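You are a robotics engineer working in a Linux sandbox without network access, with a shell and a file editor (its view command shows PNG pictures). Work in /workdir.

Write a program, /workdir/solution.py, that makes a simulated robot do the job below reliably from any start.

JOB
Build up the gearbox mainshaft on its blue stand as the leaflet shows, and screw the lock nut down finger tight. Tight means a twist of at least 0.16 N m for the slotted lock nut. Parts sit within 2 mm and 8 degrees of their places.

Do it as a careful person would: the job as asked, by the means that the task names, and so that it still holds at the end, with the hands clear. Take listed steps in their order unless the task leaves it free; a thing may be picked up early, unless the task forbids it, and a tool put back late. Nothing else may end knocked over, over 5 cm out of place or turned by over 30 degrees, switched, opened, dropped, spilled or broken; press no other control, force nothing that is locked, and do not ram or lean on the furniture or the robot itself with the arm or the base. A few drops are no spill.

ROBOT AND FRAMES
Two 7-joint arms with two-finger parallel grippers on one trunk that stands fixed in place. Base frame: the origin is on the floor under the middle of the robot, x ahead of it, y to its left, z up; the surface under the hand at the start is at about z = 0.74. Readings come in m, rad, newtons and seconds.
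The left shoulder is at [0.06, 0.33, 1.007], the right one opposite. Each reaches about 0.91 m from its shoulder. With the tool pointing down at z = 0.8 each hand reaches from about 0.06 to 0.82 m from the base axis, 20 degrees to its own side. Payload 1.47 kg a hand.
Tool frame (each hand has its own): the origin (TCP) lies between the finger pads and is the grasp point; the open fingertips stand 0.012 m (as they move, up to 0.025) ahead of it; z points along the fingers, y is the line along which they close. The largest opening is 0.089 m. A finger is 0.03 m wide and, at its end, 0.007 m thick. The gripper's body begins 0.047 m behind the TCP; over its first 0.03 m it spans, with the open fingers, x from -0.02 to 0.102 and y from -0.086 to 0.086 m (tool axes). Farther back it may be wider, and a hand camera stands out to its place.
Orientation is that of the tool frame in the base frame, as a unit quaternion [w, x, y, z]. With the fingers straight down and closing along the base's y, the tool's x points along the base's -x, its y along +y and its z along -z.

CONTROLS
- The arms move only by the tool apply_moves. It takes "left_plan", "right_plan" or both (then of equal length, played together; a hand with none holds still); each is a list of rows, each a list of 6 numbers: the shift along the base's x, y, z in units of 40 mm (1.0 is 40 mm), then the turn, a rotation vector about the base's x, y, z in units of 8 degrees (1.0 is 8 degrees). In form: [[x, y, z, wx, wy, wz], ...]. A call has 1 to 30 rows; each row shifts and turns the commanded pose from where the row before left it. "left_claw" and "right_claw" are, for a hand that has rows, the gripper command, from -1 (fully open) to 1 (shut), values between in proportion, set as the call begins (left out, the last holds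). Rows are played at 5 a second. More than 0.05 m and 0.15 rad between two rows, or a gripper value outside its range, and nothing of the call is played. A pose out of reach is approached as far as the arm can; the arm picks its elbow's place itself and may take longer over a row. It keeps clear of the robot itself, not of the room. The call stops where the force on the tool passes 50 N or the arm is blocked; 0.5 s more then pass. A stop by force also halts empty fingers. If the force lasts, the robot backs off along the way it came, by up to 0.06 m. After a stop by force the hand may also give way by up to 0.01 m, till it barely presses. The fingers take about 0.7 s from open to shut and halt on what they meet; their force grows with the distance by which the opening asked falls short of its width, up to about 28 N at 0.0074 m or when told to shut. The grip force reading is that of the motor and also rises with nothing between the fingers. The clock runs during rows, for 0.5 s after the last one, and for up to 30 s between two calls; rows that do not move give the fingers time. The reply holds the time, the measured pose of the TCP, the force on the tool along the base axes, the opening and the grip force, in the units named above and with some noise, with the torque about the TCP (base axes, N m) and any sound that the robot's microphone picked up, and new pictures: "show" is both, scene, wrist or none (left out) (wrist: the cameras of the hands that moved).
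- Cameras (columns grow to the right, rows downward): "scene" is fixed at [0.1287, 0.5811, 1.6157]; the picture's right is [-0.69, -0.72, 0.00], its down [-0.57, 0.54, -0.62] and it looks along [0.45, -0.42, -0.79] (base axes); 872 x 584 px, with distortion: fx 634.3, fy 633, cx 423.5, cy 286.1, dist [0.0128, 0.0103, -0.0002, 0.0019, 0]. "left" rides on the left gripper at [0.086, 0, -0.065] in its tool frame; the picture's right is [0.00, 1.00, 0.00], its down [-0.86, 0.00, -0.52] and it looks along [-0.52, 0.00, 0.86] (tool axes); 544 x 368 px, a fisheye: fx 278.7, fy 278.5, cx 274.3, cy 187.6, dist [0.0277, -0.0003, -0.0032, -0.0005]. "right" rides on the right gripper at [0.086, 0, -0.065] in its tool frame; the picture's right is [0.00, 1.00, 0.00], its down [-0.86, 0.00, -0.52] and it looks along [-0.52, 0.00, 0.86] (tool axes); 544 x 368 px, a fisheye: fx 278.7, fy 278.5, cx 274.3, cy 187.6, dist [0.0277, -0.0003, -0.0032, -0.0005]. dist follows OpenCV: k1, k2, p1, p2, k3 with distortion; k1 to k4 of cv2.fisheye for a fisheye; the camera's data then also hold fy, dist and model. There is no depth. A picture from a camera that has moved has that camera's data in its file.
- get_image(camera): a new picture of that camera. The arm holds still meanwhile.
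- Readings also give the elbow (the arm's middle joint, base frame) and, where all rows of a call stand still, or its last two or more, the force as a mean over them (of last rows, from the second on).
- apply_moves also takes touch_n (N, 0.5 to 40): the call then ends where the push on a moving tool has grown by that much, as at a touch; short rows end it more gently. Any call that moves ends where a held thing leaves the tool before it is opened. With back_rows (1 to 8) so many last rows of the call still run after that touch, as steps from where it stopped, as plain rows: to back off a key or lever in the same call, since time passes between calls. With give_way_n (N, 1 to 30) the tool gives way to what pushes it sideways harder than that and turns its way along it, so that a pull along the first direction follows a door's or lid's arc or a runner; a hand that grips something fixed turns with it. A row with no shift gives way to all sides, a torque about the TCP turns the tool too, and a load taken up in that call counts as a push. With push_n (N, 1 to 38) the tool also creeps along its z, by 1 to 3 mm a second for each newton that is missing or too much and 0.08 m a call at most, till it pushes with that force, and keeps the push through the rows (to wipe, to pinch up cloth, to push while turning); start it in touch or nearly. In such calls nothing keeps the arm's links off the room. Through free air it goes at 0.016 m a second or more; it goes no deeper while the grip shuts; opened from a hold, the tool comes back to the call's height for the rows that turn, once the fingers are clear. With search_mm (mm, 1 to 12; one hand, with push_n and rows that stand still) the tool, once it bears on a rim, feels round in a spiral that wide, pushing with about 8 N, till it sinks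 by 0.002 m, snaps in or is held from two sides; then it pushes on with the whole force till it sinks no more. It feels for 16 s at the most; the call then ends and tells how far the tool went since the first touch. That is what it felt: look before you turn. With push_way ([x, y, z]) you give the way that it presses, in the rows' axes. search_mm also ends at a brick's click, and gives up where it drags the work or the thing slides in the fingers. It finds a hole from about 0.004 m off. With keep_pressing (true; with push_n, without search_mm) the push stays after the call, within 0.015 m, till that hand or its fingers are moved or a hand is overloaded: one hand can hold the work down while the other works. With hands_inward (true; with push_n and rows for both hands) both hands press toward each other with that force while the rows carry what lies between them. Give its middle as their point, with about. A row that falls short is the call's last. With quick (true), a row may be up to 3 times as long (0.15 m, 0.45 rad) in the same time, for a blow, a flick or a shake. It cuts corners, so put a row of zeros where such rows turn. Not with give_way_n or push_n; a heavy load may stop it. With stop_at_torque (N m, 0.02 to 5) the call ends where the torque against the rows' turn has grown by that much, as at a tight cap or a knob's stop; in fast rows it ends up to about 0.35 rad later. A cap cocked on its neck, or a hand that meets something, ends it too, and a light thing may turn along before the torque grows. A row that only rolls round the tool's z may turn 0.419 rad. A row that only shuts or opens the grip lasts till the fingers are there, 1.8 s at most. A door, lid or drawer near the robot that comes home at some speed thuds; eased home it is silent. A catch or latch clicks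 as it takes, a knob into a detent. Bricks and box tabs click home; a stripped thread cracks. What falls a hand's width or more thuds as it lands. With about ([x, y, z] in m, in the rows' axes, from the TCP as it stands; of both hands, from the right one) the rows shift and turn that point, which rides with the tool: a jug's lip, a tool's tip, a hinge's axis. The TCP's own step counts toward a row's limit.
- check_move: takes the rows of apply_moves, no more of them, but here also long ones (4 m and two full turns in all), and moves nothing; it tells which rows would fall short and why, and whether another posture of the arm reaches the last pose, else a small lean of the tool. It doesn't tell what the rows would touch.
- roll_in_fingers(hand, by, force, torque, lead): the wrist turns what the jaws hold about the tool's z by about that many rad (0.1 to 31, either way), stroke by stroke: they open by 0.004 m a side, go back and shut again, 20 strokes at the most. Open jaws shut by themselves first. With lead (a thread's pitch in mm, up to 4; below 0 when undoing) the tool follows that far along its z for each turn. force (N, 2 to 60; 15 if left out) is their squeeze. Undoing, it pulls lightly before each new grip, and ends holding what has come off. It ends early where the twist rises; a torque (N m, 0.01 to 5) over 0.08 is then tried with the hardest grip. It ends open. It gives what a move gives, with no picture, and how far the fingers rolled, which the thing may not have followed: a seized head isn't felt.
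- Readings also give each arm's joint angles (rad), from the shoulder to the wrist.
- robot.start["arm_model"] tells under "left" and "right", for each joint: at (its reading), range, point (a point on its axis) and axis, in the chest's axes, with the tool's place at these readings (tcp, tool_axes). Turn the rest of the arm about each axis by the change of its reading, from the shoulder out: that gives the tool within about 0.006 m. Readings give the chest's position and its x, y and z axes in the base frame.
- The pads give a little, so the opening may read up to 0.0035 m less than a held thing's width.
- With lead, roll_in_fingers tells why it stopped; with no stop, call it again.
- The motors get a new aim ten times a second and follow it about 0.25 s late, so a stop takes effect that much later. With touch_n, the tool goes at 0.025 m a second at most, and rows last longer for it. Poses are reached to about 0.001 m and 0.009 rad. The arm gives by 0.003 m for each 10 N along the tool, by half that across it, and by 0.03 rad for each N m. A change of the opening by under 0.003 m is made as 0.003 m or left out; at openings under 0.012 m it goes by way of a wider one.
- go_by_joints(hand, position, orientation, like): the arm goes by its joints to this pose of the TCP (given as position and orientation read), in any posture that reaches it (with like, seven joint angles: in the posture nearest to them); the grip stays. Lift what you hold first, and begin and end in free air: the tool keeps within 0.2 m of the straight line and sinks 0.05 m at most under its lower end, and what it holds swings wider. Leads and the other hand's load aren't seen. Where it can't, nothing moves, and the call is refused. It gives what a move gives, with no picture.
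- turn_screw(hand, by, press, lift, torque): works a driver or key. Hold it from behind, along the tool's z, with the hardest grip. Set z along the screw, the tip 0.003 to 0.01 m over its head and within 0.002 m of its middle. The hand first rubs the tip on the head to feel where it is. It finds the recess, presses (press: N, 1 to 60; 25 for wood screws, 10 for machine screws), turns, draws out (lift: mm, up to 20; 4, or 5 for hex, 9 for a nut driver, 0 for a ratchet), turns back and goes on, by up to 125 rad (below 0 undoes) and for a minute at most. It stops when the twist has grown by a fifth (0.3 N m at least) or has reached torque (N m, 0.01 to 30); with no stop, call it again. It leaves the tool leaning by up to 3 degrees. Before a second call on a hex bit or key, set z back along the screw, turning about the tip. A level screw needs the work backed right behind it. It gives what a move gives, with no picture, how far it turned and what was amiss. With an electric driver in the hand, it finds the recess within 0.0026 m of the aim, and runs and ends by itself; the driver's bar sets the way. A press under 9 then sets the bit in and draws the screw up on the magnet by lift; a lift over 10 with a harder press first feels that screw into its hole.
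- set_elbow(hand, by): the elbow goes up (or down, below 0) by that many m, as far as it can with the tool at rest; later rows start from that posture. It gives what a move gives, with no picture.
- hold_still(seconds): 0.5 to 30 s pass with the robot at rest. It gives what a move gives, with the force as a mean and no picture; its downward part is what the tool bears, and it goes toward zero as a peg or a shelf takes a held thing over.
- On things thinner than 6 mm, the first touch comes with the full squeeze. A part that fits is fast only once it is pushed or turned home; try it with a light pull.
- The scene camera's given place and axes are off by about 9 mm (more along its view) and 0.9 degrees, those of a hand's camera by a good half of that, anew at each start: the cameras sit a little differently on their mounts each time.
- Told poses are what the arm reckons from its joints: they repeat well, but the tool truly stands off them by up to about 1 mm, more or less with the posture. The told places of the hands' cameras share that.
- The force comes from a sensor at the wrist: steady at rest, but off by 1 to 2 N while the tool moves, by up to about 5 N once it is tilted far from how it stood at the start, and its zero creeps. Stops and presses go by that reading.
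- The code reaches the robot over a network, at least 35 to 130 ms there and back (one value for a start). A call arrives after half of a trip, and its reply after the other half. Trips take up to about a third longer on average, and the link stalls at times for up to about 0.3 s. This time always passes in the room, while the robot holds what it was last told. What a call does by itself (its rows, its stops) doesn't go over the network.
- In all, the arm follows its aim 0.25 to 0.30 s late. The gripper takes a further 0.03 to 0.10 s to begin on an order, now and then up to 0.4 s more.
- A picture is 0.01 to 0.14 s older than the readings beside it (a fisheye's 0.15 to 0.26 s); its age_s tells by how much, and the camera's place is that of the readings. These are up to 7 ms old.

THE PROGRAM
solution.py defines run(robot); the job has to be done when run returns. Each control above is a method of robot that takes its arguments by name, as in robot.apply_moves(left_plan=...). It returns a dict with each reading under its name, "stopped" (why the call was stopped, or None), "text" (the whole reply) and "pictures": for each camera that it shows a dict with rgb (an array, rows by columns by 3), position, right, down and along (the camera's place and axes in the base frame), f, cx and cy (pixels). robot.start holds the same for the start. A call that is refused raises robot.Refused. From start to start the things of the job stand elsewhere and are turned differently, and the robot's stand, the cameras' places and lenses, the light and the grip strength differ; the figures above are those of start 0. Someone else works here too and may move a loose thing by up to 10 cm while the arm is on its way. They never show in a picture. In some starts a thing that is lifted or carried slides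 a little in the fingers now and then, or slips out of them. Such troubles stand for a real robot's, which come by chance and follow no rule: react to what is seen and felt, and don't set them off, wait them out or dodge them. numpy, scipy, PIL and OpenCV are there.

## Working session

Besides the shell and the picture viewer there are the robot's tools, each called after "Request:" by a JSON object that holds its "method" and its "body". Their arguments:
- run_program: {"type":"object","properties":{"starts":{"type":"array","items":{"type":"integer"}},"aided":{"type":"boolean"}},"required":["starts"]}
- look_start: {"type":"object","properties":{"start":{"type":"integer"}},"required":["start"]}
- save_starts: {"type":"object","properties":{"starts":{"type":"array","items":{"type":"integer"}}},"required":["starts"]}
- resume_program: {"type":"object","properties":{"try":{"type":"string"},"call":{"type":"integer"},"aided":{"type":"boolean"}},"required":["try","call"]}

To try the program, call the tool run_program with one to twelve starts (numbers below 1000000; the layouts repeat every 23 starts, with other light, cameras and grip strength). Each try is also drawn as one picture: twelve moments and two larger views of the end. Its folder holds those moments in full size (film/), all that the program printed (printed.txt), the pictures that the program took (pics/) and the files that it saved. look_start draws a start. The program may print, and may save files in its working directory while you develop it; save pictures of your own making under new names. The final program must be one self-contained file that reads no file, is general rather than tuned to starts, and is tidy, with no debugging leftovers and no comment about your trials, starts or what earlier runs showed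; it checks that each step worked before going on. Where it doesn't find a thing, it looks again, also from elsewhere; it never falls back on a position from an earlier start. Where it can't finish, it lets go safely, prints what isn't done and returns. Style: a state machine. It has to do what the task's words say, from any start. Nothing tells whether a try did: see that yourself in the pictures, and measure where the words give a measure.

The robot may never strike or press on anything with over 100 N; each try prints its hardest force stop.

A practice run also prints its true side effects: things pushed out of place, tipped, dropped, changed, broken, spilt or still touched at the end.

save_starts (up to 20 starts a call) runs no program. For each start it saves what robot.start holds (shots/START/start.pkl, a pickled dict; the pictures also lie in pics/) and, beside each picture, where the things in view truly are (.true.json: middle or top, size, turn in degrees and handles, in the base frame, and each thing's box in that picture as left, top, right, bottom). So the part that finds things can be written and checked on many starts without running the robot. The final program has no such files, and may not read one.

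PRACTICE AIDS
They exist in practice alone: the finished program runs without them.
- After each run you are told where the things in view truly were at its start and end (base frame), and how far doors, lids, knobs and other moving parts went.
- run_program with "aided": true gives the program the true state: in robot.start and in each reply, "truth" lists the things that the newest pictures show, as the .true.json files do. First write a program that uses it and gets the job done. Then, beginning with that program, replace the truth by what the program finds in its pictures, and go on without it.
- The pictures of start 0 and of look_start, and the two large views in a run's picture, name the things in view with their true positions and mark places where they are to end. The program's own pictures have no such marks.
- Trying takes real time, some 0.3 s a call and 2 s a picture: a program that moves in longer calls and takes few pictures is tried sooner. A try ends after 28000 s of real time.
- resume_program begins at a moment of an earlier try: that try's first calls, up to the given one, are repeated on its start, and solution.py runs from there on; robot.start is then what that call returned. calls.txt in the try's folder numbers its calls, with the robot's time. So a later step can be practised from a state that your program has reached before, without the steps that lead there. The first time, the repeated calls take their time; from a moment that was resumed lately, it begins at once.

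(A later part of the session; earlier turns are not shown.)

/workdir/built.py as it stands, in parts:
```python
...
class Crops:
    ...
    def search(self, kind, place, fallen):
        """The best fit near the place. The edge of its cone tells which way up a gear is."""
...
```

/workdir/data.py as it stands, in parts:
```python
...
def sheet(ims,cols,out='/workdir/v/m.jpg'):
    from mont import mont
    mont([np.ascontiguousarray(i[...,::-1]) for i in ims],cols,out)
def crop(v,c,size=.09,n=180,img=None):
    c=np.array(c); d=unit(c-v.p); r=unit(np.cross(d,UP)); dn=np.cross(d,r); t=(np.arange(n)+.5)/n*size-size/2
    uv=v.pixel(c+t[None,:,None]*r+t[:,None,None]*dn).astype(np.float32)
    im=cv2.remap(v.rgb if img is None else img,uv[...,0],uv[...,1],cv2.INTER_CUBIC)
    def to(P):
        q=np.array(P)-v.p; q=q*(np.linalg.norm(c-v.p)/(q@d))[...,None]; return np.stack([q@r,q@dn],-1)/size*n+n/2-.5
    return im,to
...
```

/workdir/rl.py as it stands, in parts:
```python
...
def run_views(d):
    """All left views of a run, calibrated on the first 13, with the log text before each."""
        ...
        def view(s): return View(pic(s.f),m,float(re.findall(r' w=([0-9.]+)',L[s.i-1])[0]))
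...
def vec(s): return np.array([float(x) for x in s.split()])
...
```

```bash
cd /workdir; cat > t41.py <<'EOF'
from rl import *
ims=[]
for d in ('runs/032_start116','runs/028_start208'):
    V,L=run_views(d)
    for v in V:
        m=[re.search(r'(?:measure|in hand) slotted lock nut at \[(.*?)\]',a) for a in v.after]
        m=[x for x in m if x]
        if m: ims.append(crop(v.view(),vec(m[0][1]),.05,220)[0]); print(d,v.state[:22],v.after[0][-40:])
ims=[(255*(i/255.)**.6).astype(np.uint8) for i in ims]
sheet(ims,5)
EOF
python3 t41.py
```

```text
runs/032_start116 == locate step 13 slot r [-0.4  1.4 -0.2] true tilt 21 yaw 17.0
runs/032_start116 == pick step 13 slotte r [ 0.2  1.4 -0.5] true tilt 21 yaw 17.0
runs/032_start116 == locate step 13 slot [ 1.4 -0.7  1. ] true tilt 90 yaw -134.0
runs/032_start116 == pick step 13 slotte rr [0.6 1.1 0. ] true tilt 90 yaw -134.0
runs/032_start116 == thread step 13 slot .0006  0.0238] [ 0.9281 -0.0002 -0.3724]
runs/028_start208 == locate step 13 slot r [ 0.3 -1.2 -0. ] true tilt 21 yaw 17.0
runs/028_start208 == pick step 13 slotte r [ 0.5 -1.4 -0.4] true tilt 21 yaw 17.0
runs/028_start208 == thread step 13 slot .0002  0.0236] [ 0.5759 -0.0002 -0.8175]
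```

View /workdir/v/m.jpg

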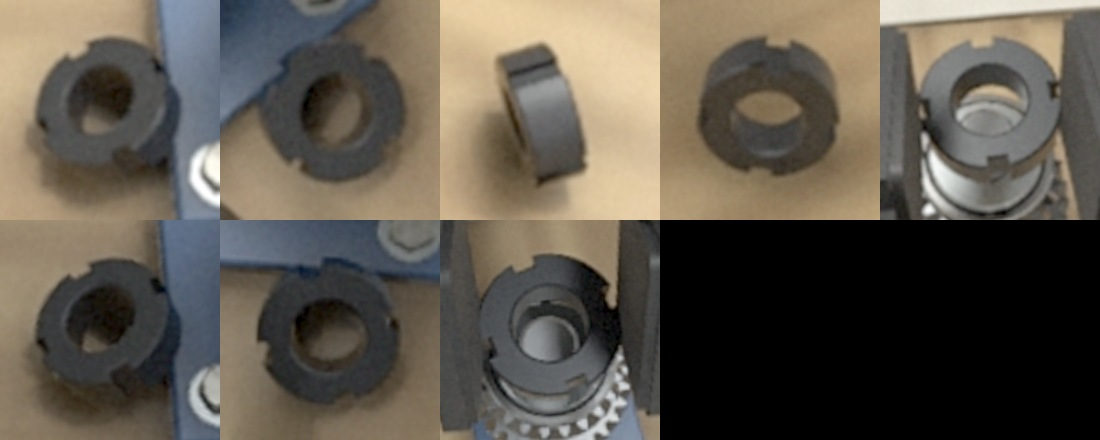

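```bash
cd /workdir; ls; wc -l src/*.py; cat src/a_basics.py src/b_arm.py src/c_room.py
```

```text
__pycache__
bc.py
build.py
built.py
cache
cal0.py
cam.py
col1.py
core0.py
data.py
dev.py
e1.py
e2.py
e3.py
e4.py
ed.py
ev.py
exp0.py
exp1.py
exp2.py
exp3.py
feat.py
kin0.py
lay.py
lg.sh
lib0.py
mkplan.py
mont.py
o1.txt
o2.txt
pics
plans.json
rl.py
runs
sh.py
shots
solution.py
src
start0
stub.py
t1.py
t10.py
t11.py
t12.py
t13.py
t14.py
t15.py
t16.py
t17.py
t18.py
t19.py
t2.py
t20.py
t21.py
t22.py
t23.py
t24.py
t25.py
t26.py
t27.py
t28.py
t29.py
t3.py
t30.py
t31.py
t32.py
t33.py
t34.py
t35.py
t36.py
t37.py
t38.py
t39.py
t4.py
t40.py
t41.py
t5.py
t6.py
t7.py
t8.py
t9.py
tr.py
v
v1.py
   90 src/a_basics.py
   71 src/b_arm.py
   86 src/c_room.py
  154 src/d_hand.py
  107 src/e_view.py
  277 src/f_fit.py
  134 src/g_chart.py
  124 src/h_grasp.py
  528 src/i_job.py
 1571 total
"""Builds up the gearbox mainshaft on its stand and screws the lock nut down finger tight.

The hand cameras calibrate themselves on a survey of the bench. Every part is a body of revolution
that is fitted to the pictures. The left hand takes each part with leaning fingers, so that the shaft
can pass the palm, threads it on and feels its height. Lengths are in m, angles in rad.
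"""
from dataclasses import dataclass, field
from itertools import cycle, product

import cv2
import numpy as np
from scipy import ndimage
from scipy.optimize import least_squares, linear_sum_assignment
from scipy.spatial.transform import Rotation

MM = 0.001
DEG = np.pi / 180
UP = np.array([0.0, 0.0, 1.0])
BENCH = 0.740
BOARD = BENCH + 0.008
PEG_SEAT = BENCH + 0.018
WIDEST = 0.0888
LENS = np.array([0.086, 0.0, -0.065])
LENS_AXES = np.array([[0.0, -0.8563, -0.5166], [1.0, 0.0, 0.0], [0.0, -0.5166, 0.8563]])


class Trouble(Exception):
    """A step did not come out as meant."""


def rot(vector):
    return Rotation.from_rotvec(vector).as_matrix()


def rotvec(matrix):
    return Rotation.from_matrix(matrix).as_rotvec()


def unit(v):
    return v / (np.linalg.norm(v, axis=-1, keepdims=True) + 1e-12)


def angle_between(a, b):
    return np.arccos(np.clip((unit(a) * unit(b)).sum(-1), -1, 1))


def level(heading):
    return np.array([np.cos(heading), np.sin(heading), 0.0])


def circle(count):
    """So many level unit vectors, evenly spread."""
    return np.array([level(turn) for turn in np.arange(count) * 2 * np.pi / count])


def tilt_to(axis):
    """The shortest rotation that takes the vertical to this axis."""
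    hinge = np.cross(UP, axis)
    hinge = unit(hinge) if np.linalg.norm(hinge) > 1e-9 else level(0)
    return rot(hinge * angle_between(UP, axis))


def aim(heading, lean):
    """Tool axes with the camera on the side of `heading` and the fingers leaning that way."""
    return rot(UP * heading) @ rot([0, -lean, 0]) @ np.diag([1.0, -1.0, -1.0])


def swing(width):
    """The angle of the fingers' links to the tool's z at this opening."""
    return np.arcsin(0.6448 - (WIDEST - width) / 0.11)


def fingertip(width):
    """How far the fingertips stand ahead of the TCP at this opening."""
    return 0.012 + 0.055 * (np.cos(swing(width)) - np.cos(swing(WIDEST)))


def maximise(score, spread, rounds=9, count=120):
    """Cross-entropy search round the origin. `score` gets many trials at once and whether to be coarse."""
    random = np.random.default_rng(0)
    mean, cover = np.zeros(len(spread)), np.diag(spread)
    for turn in range(rounds):
        trials = mean + random.standard_normal((count * (1 if turn else 3), len(mean))) @ cover.T
        trials[0] = mean
        scores = score(trials, turn < rounds / 2)
        best = np.argsort(-scores)[:count // 10]
        weights = np.log((len(best) + 1) / np.arange(1, len(best) + 1))
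        mean = weights @ trials[best] / weights.sum()
        cover = np.linalg.cholesky(0.8 * np.cov(trials[best].T) + 0.2 * cover @ cover.T + 1e-14 * np.eye(len(mean)))
    return scores[best[0]], trials[best[0]]
class Arm:
    """Kinematics of one arm, for many postures at once."""

    def __init__(self, start, side):
        model = start["arm_model"][side]
        chest, origin = np.array(start["chest axes"]).T, np.array(start["chest position"])
        self.at, self.limits = np.array(model["at"]), np.array(model["range"])
        self.points = np.array(model["point"]) @ chest.T + origin
        self.axes = unit(np.array(model["axis"]) @ chest.T)
        self.cross = np.array([np.cross(np.eye(3), axis) for axis in self.axes])
        self.tcp = chest @ model["tcp"] + origin
        self.tool = rot(rotvec(chest @ np.array(model["tool_axes"]).T))
        self.low, self.high = self.limits[:, 0] + 0.6, self.limits[:, 1] - 0.6
        self.low[3], self.high[3], self.low[5] = 0.8, 2.7, 0.65

    def forward(self, q):
        """Tool position, tool axes, and a point and the axis of each joint."""
        R, shift = np.tile(np.eye(3), (len(q), 1, 1)), np.zeros((len(q), 3))
        points, axes = [], []
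        for point, axis, cross, turn in zip(self.points, self.axes, self.cross, (q - self.at).T[..., None, None]):
            points.append(R @ point + shift)
            axes.append(R @ axis)
            R = R @ (np.eye(3) + np.sin(turn) * cross + (1 - np.cos(turn)) * (cross @ cross))
            shift = points[-1] - R @ point
        return R @ self.tcp + shift, R @ self.tool, np.stack(points, 1), np.stack(axes, 1)

    def strain(self, q):
        """Grows near joint limits, a straight elbow or a straight wrist."""
        return 4 * ((q - np.clip(q, self.low, self.high)) ** 2).sum(-1) + 0.25 * q[..., 2] ** 2

    def solve(self, p, R, q, steps=26):
        """Least strained postures for these poses, starting from q; also which of them are valid."""
        for step in range(steps):
            tcp, tool, points, axes = self.forward(q)
            error = np.hstack([p - tcp, 0.3 * rotvec(R @ tool.transpose(0, 2, 1))])
            jacobian = np.concatenate([np.cross(axes, tcp[:, None] - points), 0.3 * axes], 2)
            ease = 4 * (np.clip(q, self.low, self.high) - q)
            damping = 4.0 * (ease != 0) + 0.3
            damping[:, 2] += 0.25
            ease[:, 2] -= 0.25 * q[:, 2]
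            weight = 10 ** min(2 + 0.4 * step, 5.5)
            normal = weight * jacobian @ jacobian.transpose(0, 2, 1) + damping[..., None] * np.eye(7)
            pull = weight * jacobian @ error[..., None] + ease[..., None] * (step < steps - 4)
            change = np.linalg.solve(normal, pull)[..., 0]
            q = q + change * np.minimum(1, 0.4 / (abs(change).max(1, keepdims=True) + 1e-9))
        inside = ((q > self.limits[:, 0] + 0.1) & (q < self.limits[:, 1] - 0.1)).all(1)
        return q, inside & (np.linalg.norm(error, axis=1) < 0.5 * MM) & (q[:, 3] > 0.55) & (q[:, 5] > 0.25)

    def postures(self, p, R):
        """The best posture for each pose and its strain, which is infinite where there is none."""
        p, R = np.atleast_2d(p), R.reshape(-1, 3, 3)
        wrist = p - 0.25 * R[:, :, 2] - self.points[0]
        bearing = np.arctan2(wrist[:, 1], wrist[:, 0])
        heading = np.arctan2(R[:, 1, 0] + R[:, 0, 1], R[:, 0, 0] - R[:, 1, 1])
        turn = (heading - bearing + np.pi) % (2 * np.pi) - np.pi
        seeds = np.tile([0, 0.3, 0, 1.8, 0, 0.8, 0], (3, len(p), 1))
        seeds[..., 0] = bearing * self.axes[0, 2]
        seeds[..., 4] = np.array([-1.3, 0, 1.3])[:, None]
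        seeds[..., 6] = -turn * self.axes[0, 2] - 0.8 * seeds[..., 4]
        q, valid = self.solve(np.tile(p, (3, 1)), np.tile(R, (3, 1, 1)), seeds.reshape(-1, 7))
        strain = np.where(valid, self.strain(q), np.inf).reshape(3, -1)
        return q.reshape(3, -1, 7)[strain.argmin(0), np.arange(len(p))], strain.min(0)

    def links(self, q):
        """Balls (x, y, z, radius) that cover the forearm and the wrist."""
        tcp, tool, points, _ = self.forward(q)
        elbow, wrist = points[:, 3], points[:, 5]
        middles = [elbow + share * (wrist - elbow) for share in (0, 0.25, 0.5, 0.75, 1)]
        middles += [tcp - back * tool[:, :, 2] for back in (0.17, 0.21, 0.25)]
        radii = np.broadcast_to(np.array([0.075] * 5 + [0.05] * 3)[:, None], (len(q), 8, 1))
        return np.concatenate([np.stack(middles, 1), radii], 2)
CELL = 0.002
CORNER = np.array([0.21, -0.60])
GRID = CORNER + CELL * np.moveaxis(np.indices((420, 780)), 0, -1)


def look_up(chart, places):
    cells = np.moveaxis((places[..., :2] - CORNER) / CELL, -1, 0)
    return ndimage.map_coordinates(chart, cells, order=1, mode="nearest")


def box_points(xs, ys, zs, spacing):
    ticks = [np.linspace(a, b, int(np.ceil((b - a) / spacing)) + 1) for a, b in (xs, ys, zs)]
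    return np.stack(np.meshgrid(*ticks), -1).reshape(-1, 3)


GRIPPER_BODY = np.vstack([
    box_points((-0.020, 0.028), (-0.048, 0.048), (-0.047, -0.047), 0.012),
    box_points((-0.022, 0.030), (-0.051, 0.051), (-0.095, -0.070), 0.026),
    box_points((-0.037, 0.037), (-0.045, 0.045), (-0.150, -0.120), 0.030),
    box_points((-0.053, -0.030), (-0.016, 0.016), (-0.110, -0.075), 0.018),
    box_points((0.070, 0.102), (-0.014, 0.014), (-0.090, -0.058), 0.016),
    np.linspace([0.035, 0, -0.120], [0.075, 0, -0.085], 4)])


def finger_points(width):
    """Points, in tool axes, that outline each of the two fingers at this opening."""
    pad = [(x, y, -back) for x in (-15, -5, 5, 15) for y in (0, 7) for back in (0, 5, 11, 19, 30, 44)]
    bone = [(x, y, -back) for x in (-8, 8) for y, back in ((15, 8), (15, 20), (15, 33), (19, 44))]
    finger = MM * np.array(pad + bone) + [0, width / 2, fingertip(width)]
    knuckle = [0, 0.035, -0.091] + 0.057 * np.array([0, np.sin(swing(width) + 0.49), np.cos(swing(width) + 0.49)])
    finger = np.vstack([finger, *np.linspace(knuckle + [[-0.006, 0, 0], [0.006, 0, 0]], finger[[-5, -1]], 4)[:3]])
    return finger, finger * [1, -1, 1]


def gripper_points(width):
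    return np.vstack([*finger_points(width), GRIPPER_BODY])


def placed(points, p, R):
    """Tool points in the base frame, for each of the poses."""
    return points @ np.swapaxes(R, -1, -2) + p[..., None, :]


@dataclass
class Prism:
    """An obstacle: a rounded rectangle that stands on the bench and reaches up to `top`."""
    middle: tuple
    top: float
    radius: float = 0.0
    half: tuple = (0.0, 0.0)
    yaw: float = 0.0

    def beside(self, points):
        """Level distance of the points from its sides; below zero within them."""
        dx, dy, c, s = points[..., 0] - self.middle[0], points[..., 1] - self.middle[1], *level(self.yaw)[:2]
        u, v = abs(c * dx + s * dy) - self.half[0], abs(c * dy - s * dx) - self.half[1]
        return np.hypot(np.maximum(u, 0), np.maximum(v, 0)) + np.minimum(np.maximum(u, v), 0) - self.radius


@dataclass
class Room:
    """Obstacles: prisms, and a chart of the distance from whatever is tall. The leaflet, at `leaflet_y`, leans back."""
    prisms: list
    tall: np.ndarray = None
    leaflet_y: float = 0.0

    def clearance(self, points, within=0.06):
        """Distance of each point from the nearest obstacle; below zero inside one, `within` at most."""
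        flat = points.reshape(-1, 3)
        gap = np.full(len(flat), within)
        for prism in self.prisms:
            near = np.flatnonzero(flat[:, 2] < prism.top + within)
            near = near[abs(flat[near, 1] - prism.middle[1]) < np.hypot(*prism.half) + prism.radius + within]
            side, above = prism.beside(flat[near]), flat[near, 2] - prism.top
            distance = np.hypot(np.maximum(side, 0), np.maximum(above, 0)) + np.minimum(np.maximum(side, above), 0)
            gap[near] = np.minimum(gap[near], distance)
        if self.tall is not None:
            above = flat[:, 2] - np.where(flat[:, 1] > 0.58, 2.0, BENCH + 0.28)
            back = np.clip(0.3 * (flat[:, 2] - BENCH), 0, 0.04) * (abs(flat[:, 1] - self.leaflet_y) < 0.15)
            gap = np.minimum(gap, np.maximum(look_up(self.tall, flat) + back, above))
        return gap.reshape(points.shape[:-1])


TRUNK = Prism((0, 0), 1.4, radius=0.17)
UNEXPLORED = Room([Prism((0.6, 0.1), 0.92, half=(0.4, 0.9)), Prism((1.05, 0.1), 1.03, half=(0.2, 0.9)),
                   Prism((0.5, 0.9), 2.0, half=(1.0, 0.28))])
```

```bash
cd /workdir; cat src/d_hand.py src/e_view.py
```

```text
RESTS = {"left": (np.array([0.36, 0.40, 1.10]), aim(0, 0)),
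         "right": (np.array([0.25, -0.48, 1.12]), aim(-60 * DEG, 0))}


class Hand:
    """One arm with its gripper and camera. `held` is the part in its fingers, in tool axes."""

    def __init__(self, robot, side):
        self.robot, self.side = robot, side
        self.arm = Arm(robot.start, side)
        shoulder, rest = self.arm.points[0] * [1, -1, 1], RESTS["right" if side == "left" else "left"][0]
        dx, dy, _ = (rest - shoulder) / 2
        self.neighbour = Prism((shoulder + rest) / 2, 1.5, 0.12, (np.hypot(dx, dy), 0), np.arctan2(dy, dx))
        self.mount = None
        self.held = None
        self.read(robot.start)

    def read(self, reply):
        def reading(name):
            return np.array(reply[f"{self.side}_{name}"], float)

        self.p, self.q, self.width = reading("position"), reading("joint angles"), float(reading("width"))
        self.R = Rotation.from_quat(np.roll(reading("orientation"), -1)).as_matrix()
        self.stopped, self.rolled = reply["stopped"], abs(reply.get("fingers rolled", 0.0))
        self.fell_short = any("out of reach" in key for key in reply)

    def call(self, control, **arguments):
        try:
            self.read(getattr(self.robot, control)(**arguments))
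        except self.robot.Refused as refusal:
            raise Trouble(f"{control} was refused: {refusal}") from None
        if self.held and self.width < self.held.gripped - 8 * MM:
            name, self.held = self.held.kind.name, None
            raise Trouble(f"the {name} slipped out of the fingers")

    def play(self, rows, **options):
        self.call("apply_moves", **{f"{self.side}_plan": np.array(rows).tolist()}, **options)

    def look(self):
        self.call("hold_still", seconds=0.5)
        picture = self.robot.get_image(camera=self.side)["pictures"][self.side]
        return View(picture, np.zeros(6) if self.mount is None else self.mount, self.width)

    def grip(self, width):
        self.held = None
        self.play([[0.0] * 6], **{f"{self.side}_claw": float(np.clip(1 - 2 * width / WIDEST, -1, 1))})

    def jump(self, q, p, R):
        self.call("go_by_joints", hand=self.side, position=p.tolist(), like=q.tolist(),
                  orientation=np.roll(Rotation.from_matrix(R).as_quat(), 1).tolist())
        if self.stopped:
            raise Trouble(f"stopped on the way: {self.stopped}")

    def slide(self, p, R=None, step=0.03, touch=None):
        """Moves straight to a pose. With `touch` (N), a contact that is met twice in one place ends the move."""
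        R = self.R if R is None else R
        for repeat in range(4):
            start, shift, turn = self.p, p - self.p, rotvec(R @ self.R.T)
            count = int(min(29, max(np.linalg.norm(shift) / step, np.linalg.norm(turn) / (4 * DEG)))) + 1
            row = [*(shift / count / 0.04), *(turn / count / (8 * DEG))]
            self.play([row] * count, **({"touch_n": touch} if touch else {}))
            if self.fell_short:
                self.jump(self.q, self.p, self.R)
                raise Trouble("a move went out of reach")
            if self.stopped and not touch and "left the tool" not in self.stopped:
                raise Trouble(f"a move was stopped: {self.stopped}")
            if np.linalg.norm(p - self.p) < 2.5 * MM or repeat and np.linalg.norm(self.p - start) < MM:
                break

    def settle(self, p, R):
        """Goes to a pose in free air and takes out most of what is left of the error."""
        self.slide(p, R, step=0.015)
        for _ in range(3):
            turn = rotvec(R @ self.R.T)
            if np.linalg.norm((p - self.p) * [1, 1, 0.5]) < 0.6 * MM and np.linalg.norm(turn) < 0.6 * DEG:
                break
            self.slide(self.p + 0.7 * (p - self.p), rot(0.7 * turn) @ self.R)

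    def outline(self, width=None):
        """Points, in tool axes, that outline the gripper and what it holds."""
        return np.vstack([gripper_points(width or self.width), *([self.held.outline()] if self.held else [])])

    def arm_gaps(self, q, room):
        balls = self.arm.links(q)
        return (np.minimum(room.clearance(balls[..., :3], 0.14), self.neighbour.beside(balls)) - balls[..., 3]).min(1)

    def gaps(self, q, room):
        """The least distance of arm, gripper and load from the obstacles, for each posture."""
        points = placed(self.outline(), *self.arm.forward(q)[:2])
        return np.min([room.clearance(points).min(1), TRUNK.beside(points).min(1), points[..., 2].min(1) - BENCH,
                       self.arm_gaps(q, room)], 0)

    def raised(self, q):
        """The posture itself and postures higher up, each with its cost."""
        p, R = self.arm.forward(q[None])[:2]
        inward = -unit((p[0] - self.arm.points[0]) * [1, 1, 0])
        shifts = np.array([rise * (UP + pull * inward) for pull in (0, 0.7) for rise in (0.03, 0.06, 0.1, 0.15, 0.22)])
        higher, valid = self.arm.solve(p + shifts, np.repeat(R, len(shifts), 0), np.tile(q, (len(shifts), 1)))
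        return [(0.0, q)] + list(zip(np.linalg.norm(shifts[valid], axis=1), higher[valid]))

    def route(self, goal, room):
        """Postures that lead to the goal clear of the obstacles, as low as may be."""
        margin = min(0.02, min(self.gaps(np.array([self.q, goal]), room)) - 4 * MM)

        def clear(a, b):
            return self.gaps(np.linspace(a, b, 3 + int(abs(a - b).max() / 0.06)), room).min() >= margin

        if clear(self.q, goal):
            return [goal]
        ups = [(cost, q) for cost, q in self.raised(self.q) if clear(self.q, q)]
        downs = [(cost, q) for cost, q in self.raised(goal) if clear(q, goal)]
        for _, up, down in sorted(((a + b, up, down) for a, up in ups for b, down in downs), key=lambda way: way[0]):
            if clear(up, down):
                return [up, down, goal]
        middles, strain = self.arm.postures(np.tile(self.arm.points[0] * [1, 0.4, 0] + [0.42, 0, 1.08], (5, 1)),
                                            np.array([aim(heading * DEG, 0) for heading in (0, 50, -50, 100, -100)]))
        for middle in middles[np.isfinite(strain)]:
            up = next((q for _, q in ups if clear(q, middle)), None)
            down = next((q for _, q in downs if clear(middle, q)), None)
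            if up is not None and down is not None:
                return [up, middle, down, goal]
        raise Trouble("there is no free way for the arm")

    def travel(self, p, R, room):
        """Goes to a pose through free air; with a part in the fingers, in short and gentle stages."""
        goal, strain = self.arm.postures(p, R)
        if not np.isfinite(strain[0]):
            raise Trouble("a pose is out of reach")
        for corner in self.route(goal[0], room):
            if abs(corner - self.q).max() < 0.01:
                continue
            way = self.arm.forward(np.linspace(self.q, corner, 9))[0]
            length = np.linalg.norm(np.diff(way, axis=0), axis=1).sum() + 0.12 * abs(corner - self.q).max()
            stages = np.linspace(self.q, corner, 2 + int(length / (0.16 if self.held else 0.7)))[1:]
            for stage in zip(stages, *self.arm.forward(stages)[:2]):
                self.jump(*stage)

    def view_from(self, target, ways, distance, room):
        """Takes a picture of the target from the handiest of these directions, if any will do."""
        axes = np.array([aim(heading, lean) for heading in np.arange(0, 360, 20) * DEG
                         for lean in np.arange(-10, 61, 10) * DEG])
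        sight = -np.einsum("wi,rij->wrj", ways, axes)
        pitch = np.arctan2(-sight[..., 0], sight[..., 2])
        way, turn = np.nonzero((abs(pitch - 19 * DEG) < 8 * DEG) & (abs(sight[..., 1]) < 0.55))
        if not len(way):
            return None
        p = target + distance * ways[way] - axes[turn] @ LENS
        q, strain = self.arm.postures(p, axes[turn])
        cost = strain + abs(q - self.q).max(1)
        for best in np.argsort(cost)[:np.isfinite(cost).sum()]:
            if self.gaps(q[best][None], room)[0] > 0.025:
                self.travel(p[best], axes[turn[best]], room)
                return self.look()
        return None
def to_tones(rgb):
    """Brightness, blueness and greenness, all on a log scale."""
    red, green, blue = np.log(rgb + np.float32(12)).transpose(2, 0, 1)
    return np.dstack([(red + green + blue) / 3, blue - red, green - (red + blue) / 2])


class View:
    """One picture of a hand camera. `mount` corrects the told place (3) and axes (3) of the camera."""

    def __init__(self, picture, mount, width):
        self.rgb = np.ascontiguousarray(picture["rgb"])
        self.told_p = np.array(picture["position"], float)
        self.told_R = rot(rotvec(np.array([picture["right"], picture["down"], picture["along"]]).T))
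        self.focal = np.array([picture["f"], picture["fy"]])
        self.middle = np.array([picture["cx"], picture["cy"]])
        self.bend = np.array([*picture["dist"][3::-1], 1.0])
        self.width = width
        tones = to_tones(self.rgb[::4, ::4]).reshape(-1, 3)
        self.wood = np.median(tones[tones[:, 1] < np.percentile(tones[:, 1], 12) + 0.17], 0)
        self.remount(mount)

    def remount(self, mount):
        self.p, self.R = self.told_p + self.told_R @ mount[:3], self.told_R @ rot(mount[3:])
        rows, columns = np.indices(self.rgb.shape[:2])
        free = (np.hypot(columns - self.middle[0], rows - self.middle[1]) < 1.06 * self.focal[0]).astype(np.uint8)
        for finger in finger_points(self.width):
            outline = self.pixel((finger - LENS) @ LENS_AXES @ self.told_R.T + self.told_p)
            cv2.fillConvexPoly(free, cv2.convexHull(outline.astype(np.int32)), 0)
        self.free = cv2.erode(free, np.ones((7, 7), np.uint8), borderValue=0)

    def tones(self, points):
        """Tones at a grid of points, less those of the wooden bench, and whether the picture shows the points."""
        pixels = self.pixel(points).astype(np.float32)
        return np.dstack([to_tones(cv2.remap(self.rgb, pixels, None, cv2.INTER_CUBIC)) - self.wood,
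                          cv2.remap(self.free, pixels, None, cv2.INTER_NEAREST)])

    def shows(self, place, radius=0.02):
        return self.tones(place + radius * circle(6)[None])[..., 3].all()

    def pixel(self, points):
        local = (points - self.p) @ self.R
        aside = np.hypot(local[..., 0], local[..., 1]) + 1e-12
        angle = np.arctan2(aside, local[..., 2])
        bent = angle * np.polyval(self.bend, angle ** 2)
        return local[..., :2] * (bent / aside)[..., None] * self.focal + self.middle

    def ray(self, pixels):
        """Directions, in camera axes, in which these pixels look."""
        flat = (pixels - self.middle) / self.focal
        angle = bent = np.linalg.norm(flat, axis=-1, keepdims=True)
        for _ in range(8):
            angle = bent / np.polyval(self.bend, angle ** 2)
        return np.concatenate([unit(flat) * np.sin(angle), np.cos(angle)], -1)

    def keypoints(self):
        """Rays to the keypoints, and their looks. They are sought strip by strip, which needs little memory."""
        grey = cv2.resize(cv2.cvtColor(self.rgb, cv2.COLOR_RGB2GRAY), None, fx=2, fy=2, interpolation=cv2.INTER_CUBIC)
        free = cv2.resize(self.free, None, fx=2, fy=2)
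        finder = cv2.SIFT_create(700, contrastThreshold=0.01, enable_precise_upscale=True)
        pixels, looks = [], []
        for left in range(0, grey.shape[1], 224):
            strip = np.s_[:, max(left - 48, 0):left + 272]
            columns = np.arange(grey.shape[1])[strip[1]]
            points, found = finder.detectAndCompute(grey[strip], free[strip] * (columns // 224 == left // 224))
            pixels += [(point.pt[0] + columns[0], point.pt[1]) for point in points]
            looks += list(found) if points else []
        return self.ray(np.array(pixels) / 2 - 0.25), np.sqrt(looks / np.sum(looks, 1, keepdims=True))


def nearest(views, place):
    """The views that show a place, the closest first."""
    return sorted((view for view in views if view.shows(place)), key=lambda view: np.linalg.norm(view.p - place))


def calibrate(views):
    """The mount that makes rays to the same keypoint meet."""
    features = [view.keypoints() for view in views]
    matches = []
    for i in range(len(views)):
        for j in range(i + 1, len(views)):
            likeness = features[i][1] @ features[j][1].T
            rows, best = np.arange(len(likeness)), likeness.argmax(1)
            second, first = np.sqrt(np.maximum(1 - np.partition(likeness, -2, 1)[:, -2:], 0)).T
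            good = (first < 0.8 * second) & (likeness.argmax(0)[best] == rows)
            matches += [(i, j, *features[i][0][k], *features[j][0][best[k]]) for k in rows[good]]
    matches = np.array(matches)
    one, other = matches[:, :2].astype(int).T

    def meet(mount):
        R = np.array([view.told_R @ rot(mount[3:]) for view in views])
        p = np.array([view.told_p + view.told_R @ mount[:3] for view in views])
        a, b = np.einsum("nij,nj->ni", R[one], matches[:, 2:5]), np.einsum("nij,nj->ni", R[other], matches[:, 5:])
        base, normal = p[other] - p[one], np.cross(a, b)
        sine = np.linalg.norm(normal, axis=1)
        s, t = ((np.cross(base, ray) * normal).sum(1) / sine ** 2 for ray in (b, a))
        miss = (base * normal).sum(1) / sine / np.hypot(s, t) * views[0].focal[0]
        return miss, p[one] + a * s[:, None], (np.minimum(s, t) > 0.1) & (sine > 0.1)

    mount = np.zeros(6)
    for gate, scale in ((25, 4), (6, 1), (2, 0.4), (1.2, 0.3)):
        miss, places, ahead = meet(mount)
        use = ahead & (abs(miss) < gate) & (abs(places[:, 2] - BENCH - 0.14) < 0.18) & (places[:, 0] < 1.1)
        if use.sum() < 60:
            raise Trouble("too few keypoints to calibrate the camera")
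        mount = least_squares(lambda x: meet(x)[0][use], mount, loss="cauchy", f_scale=scale,
                              x_scale=[MM] * 3 + [0.003] * 3).x
    return mount
```

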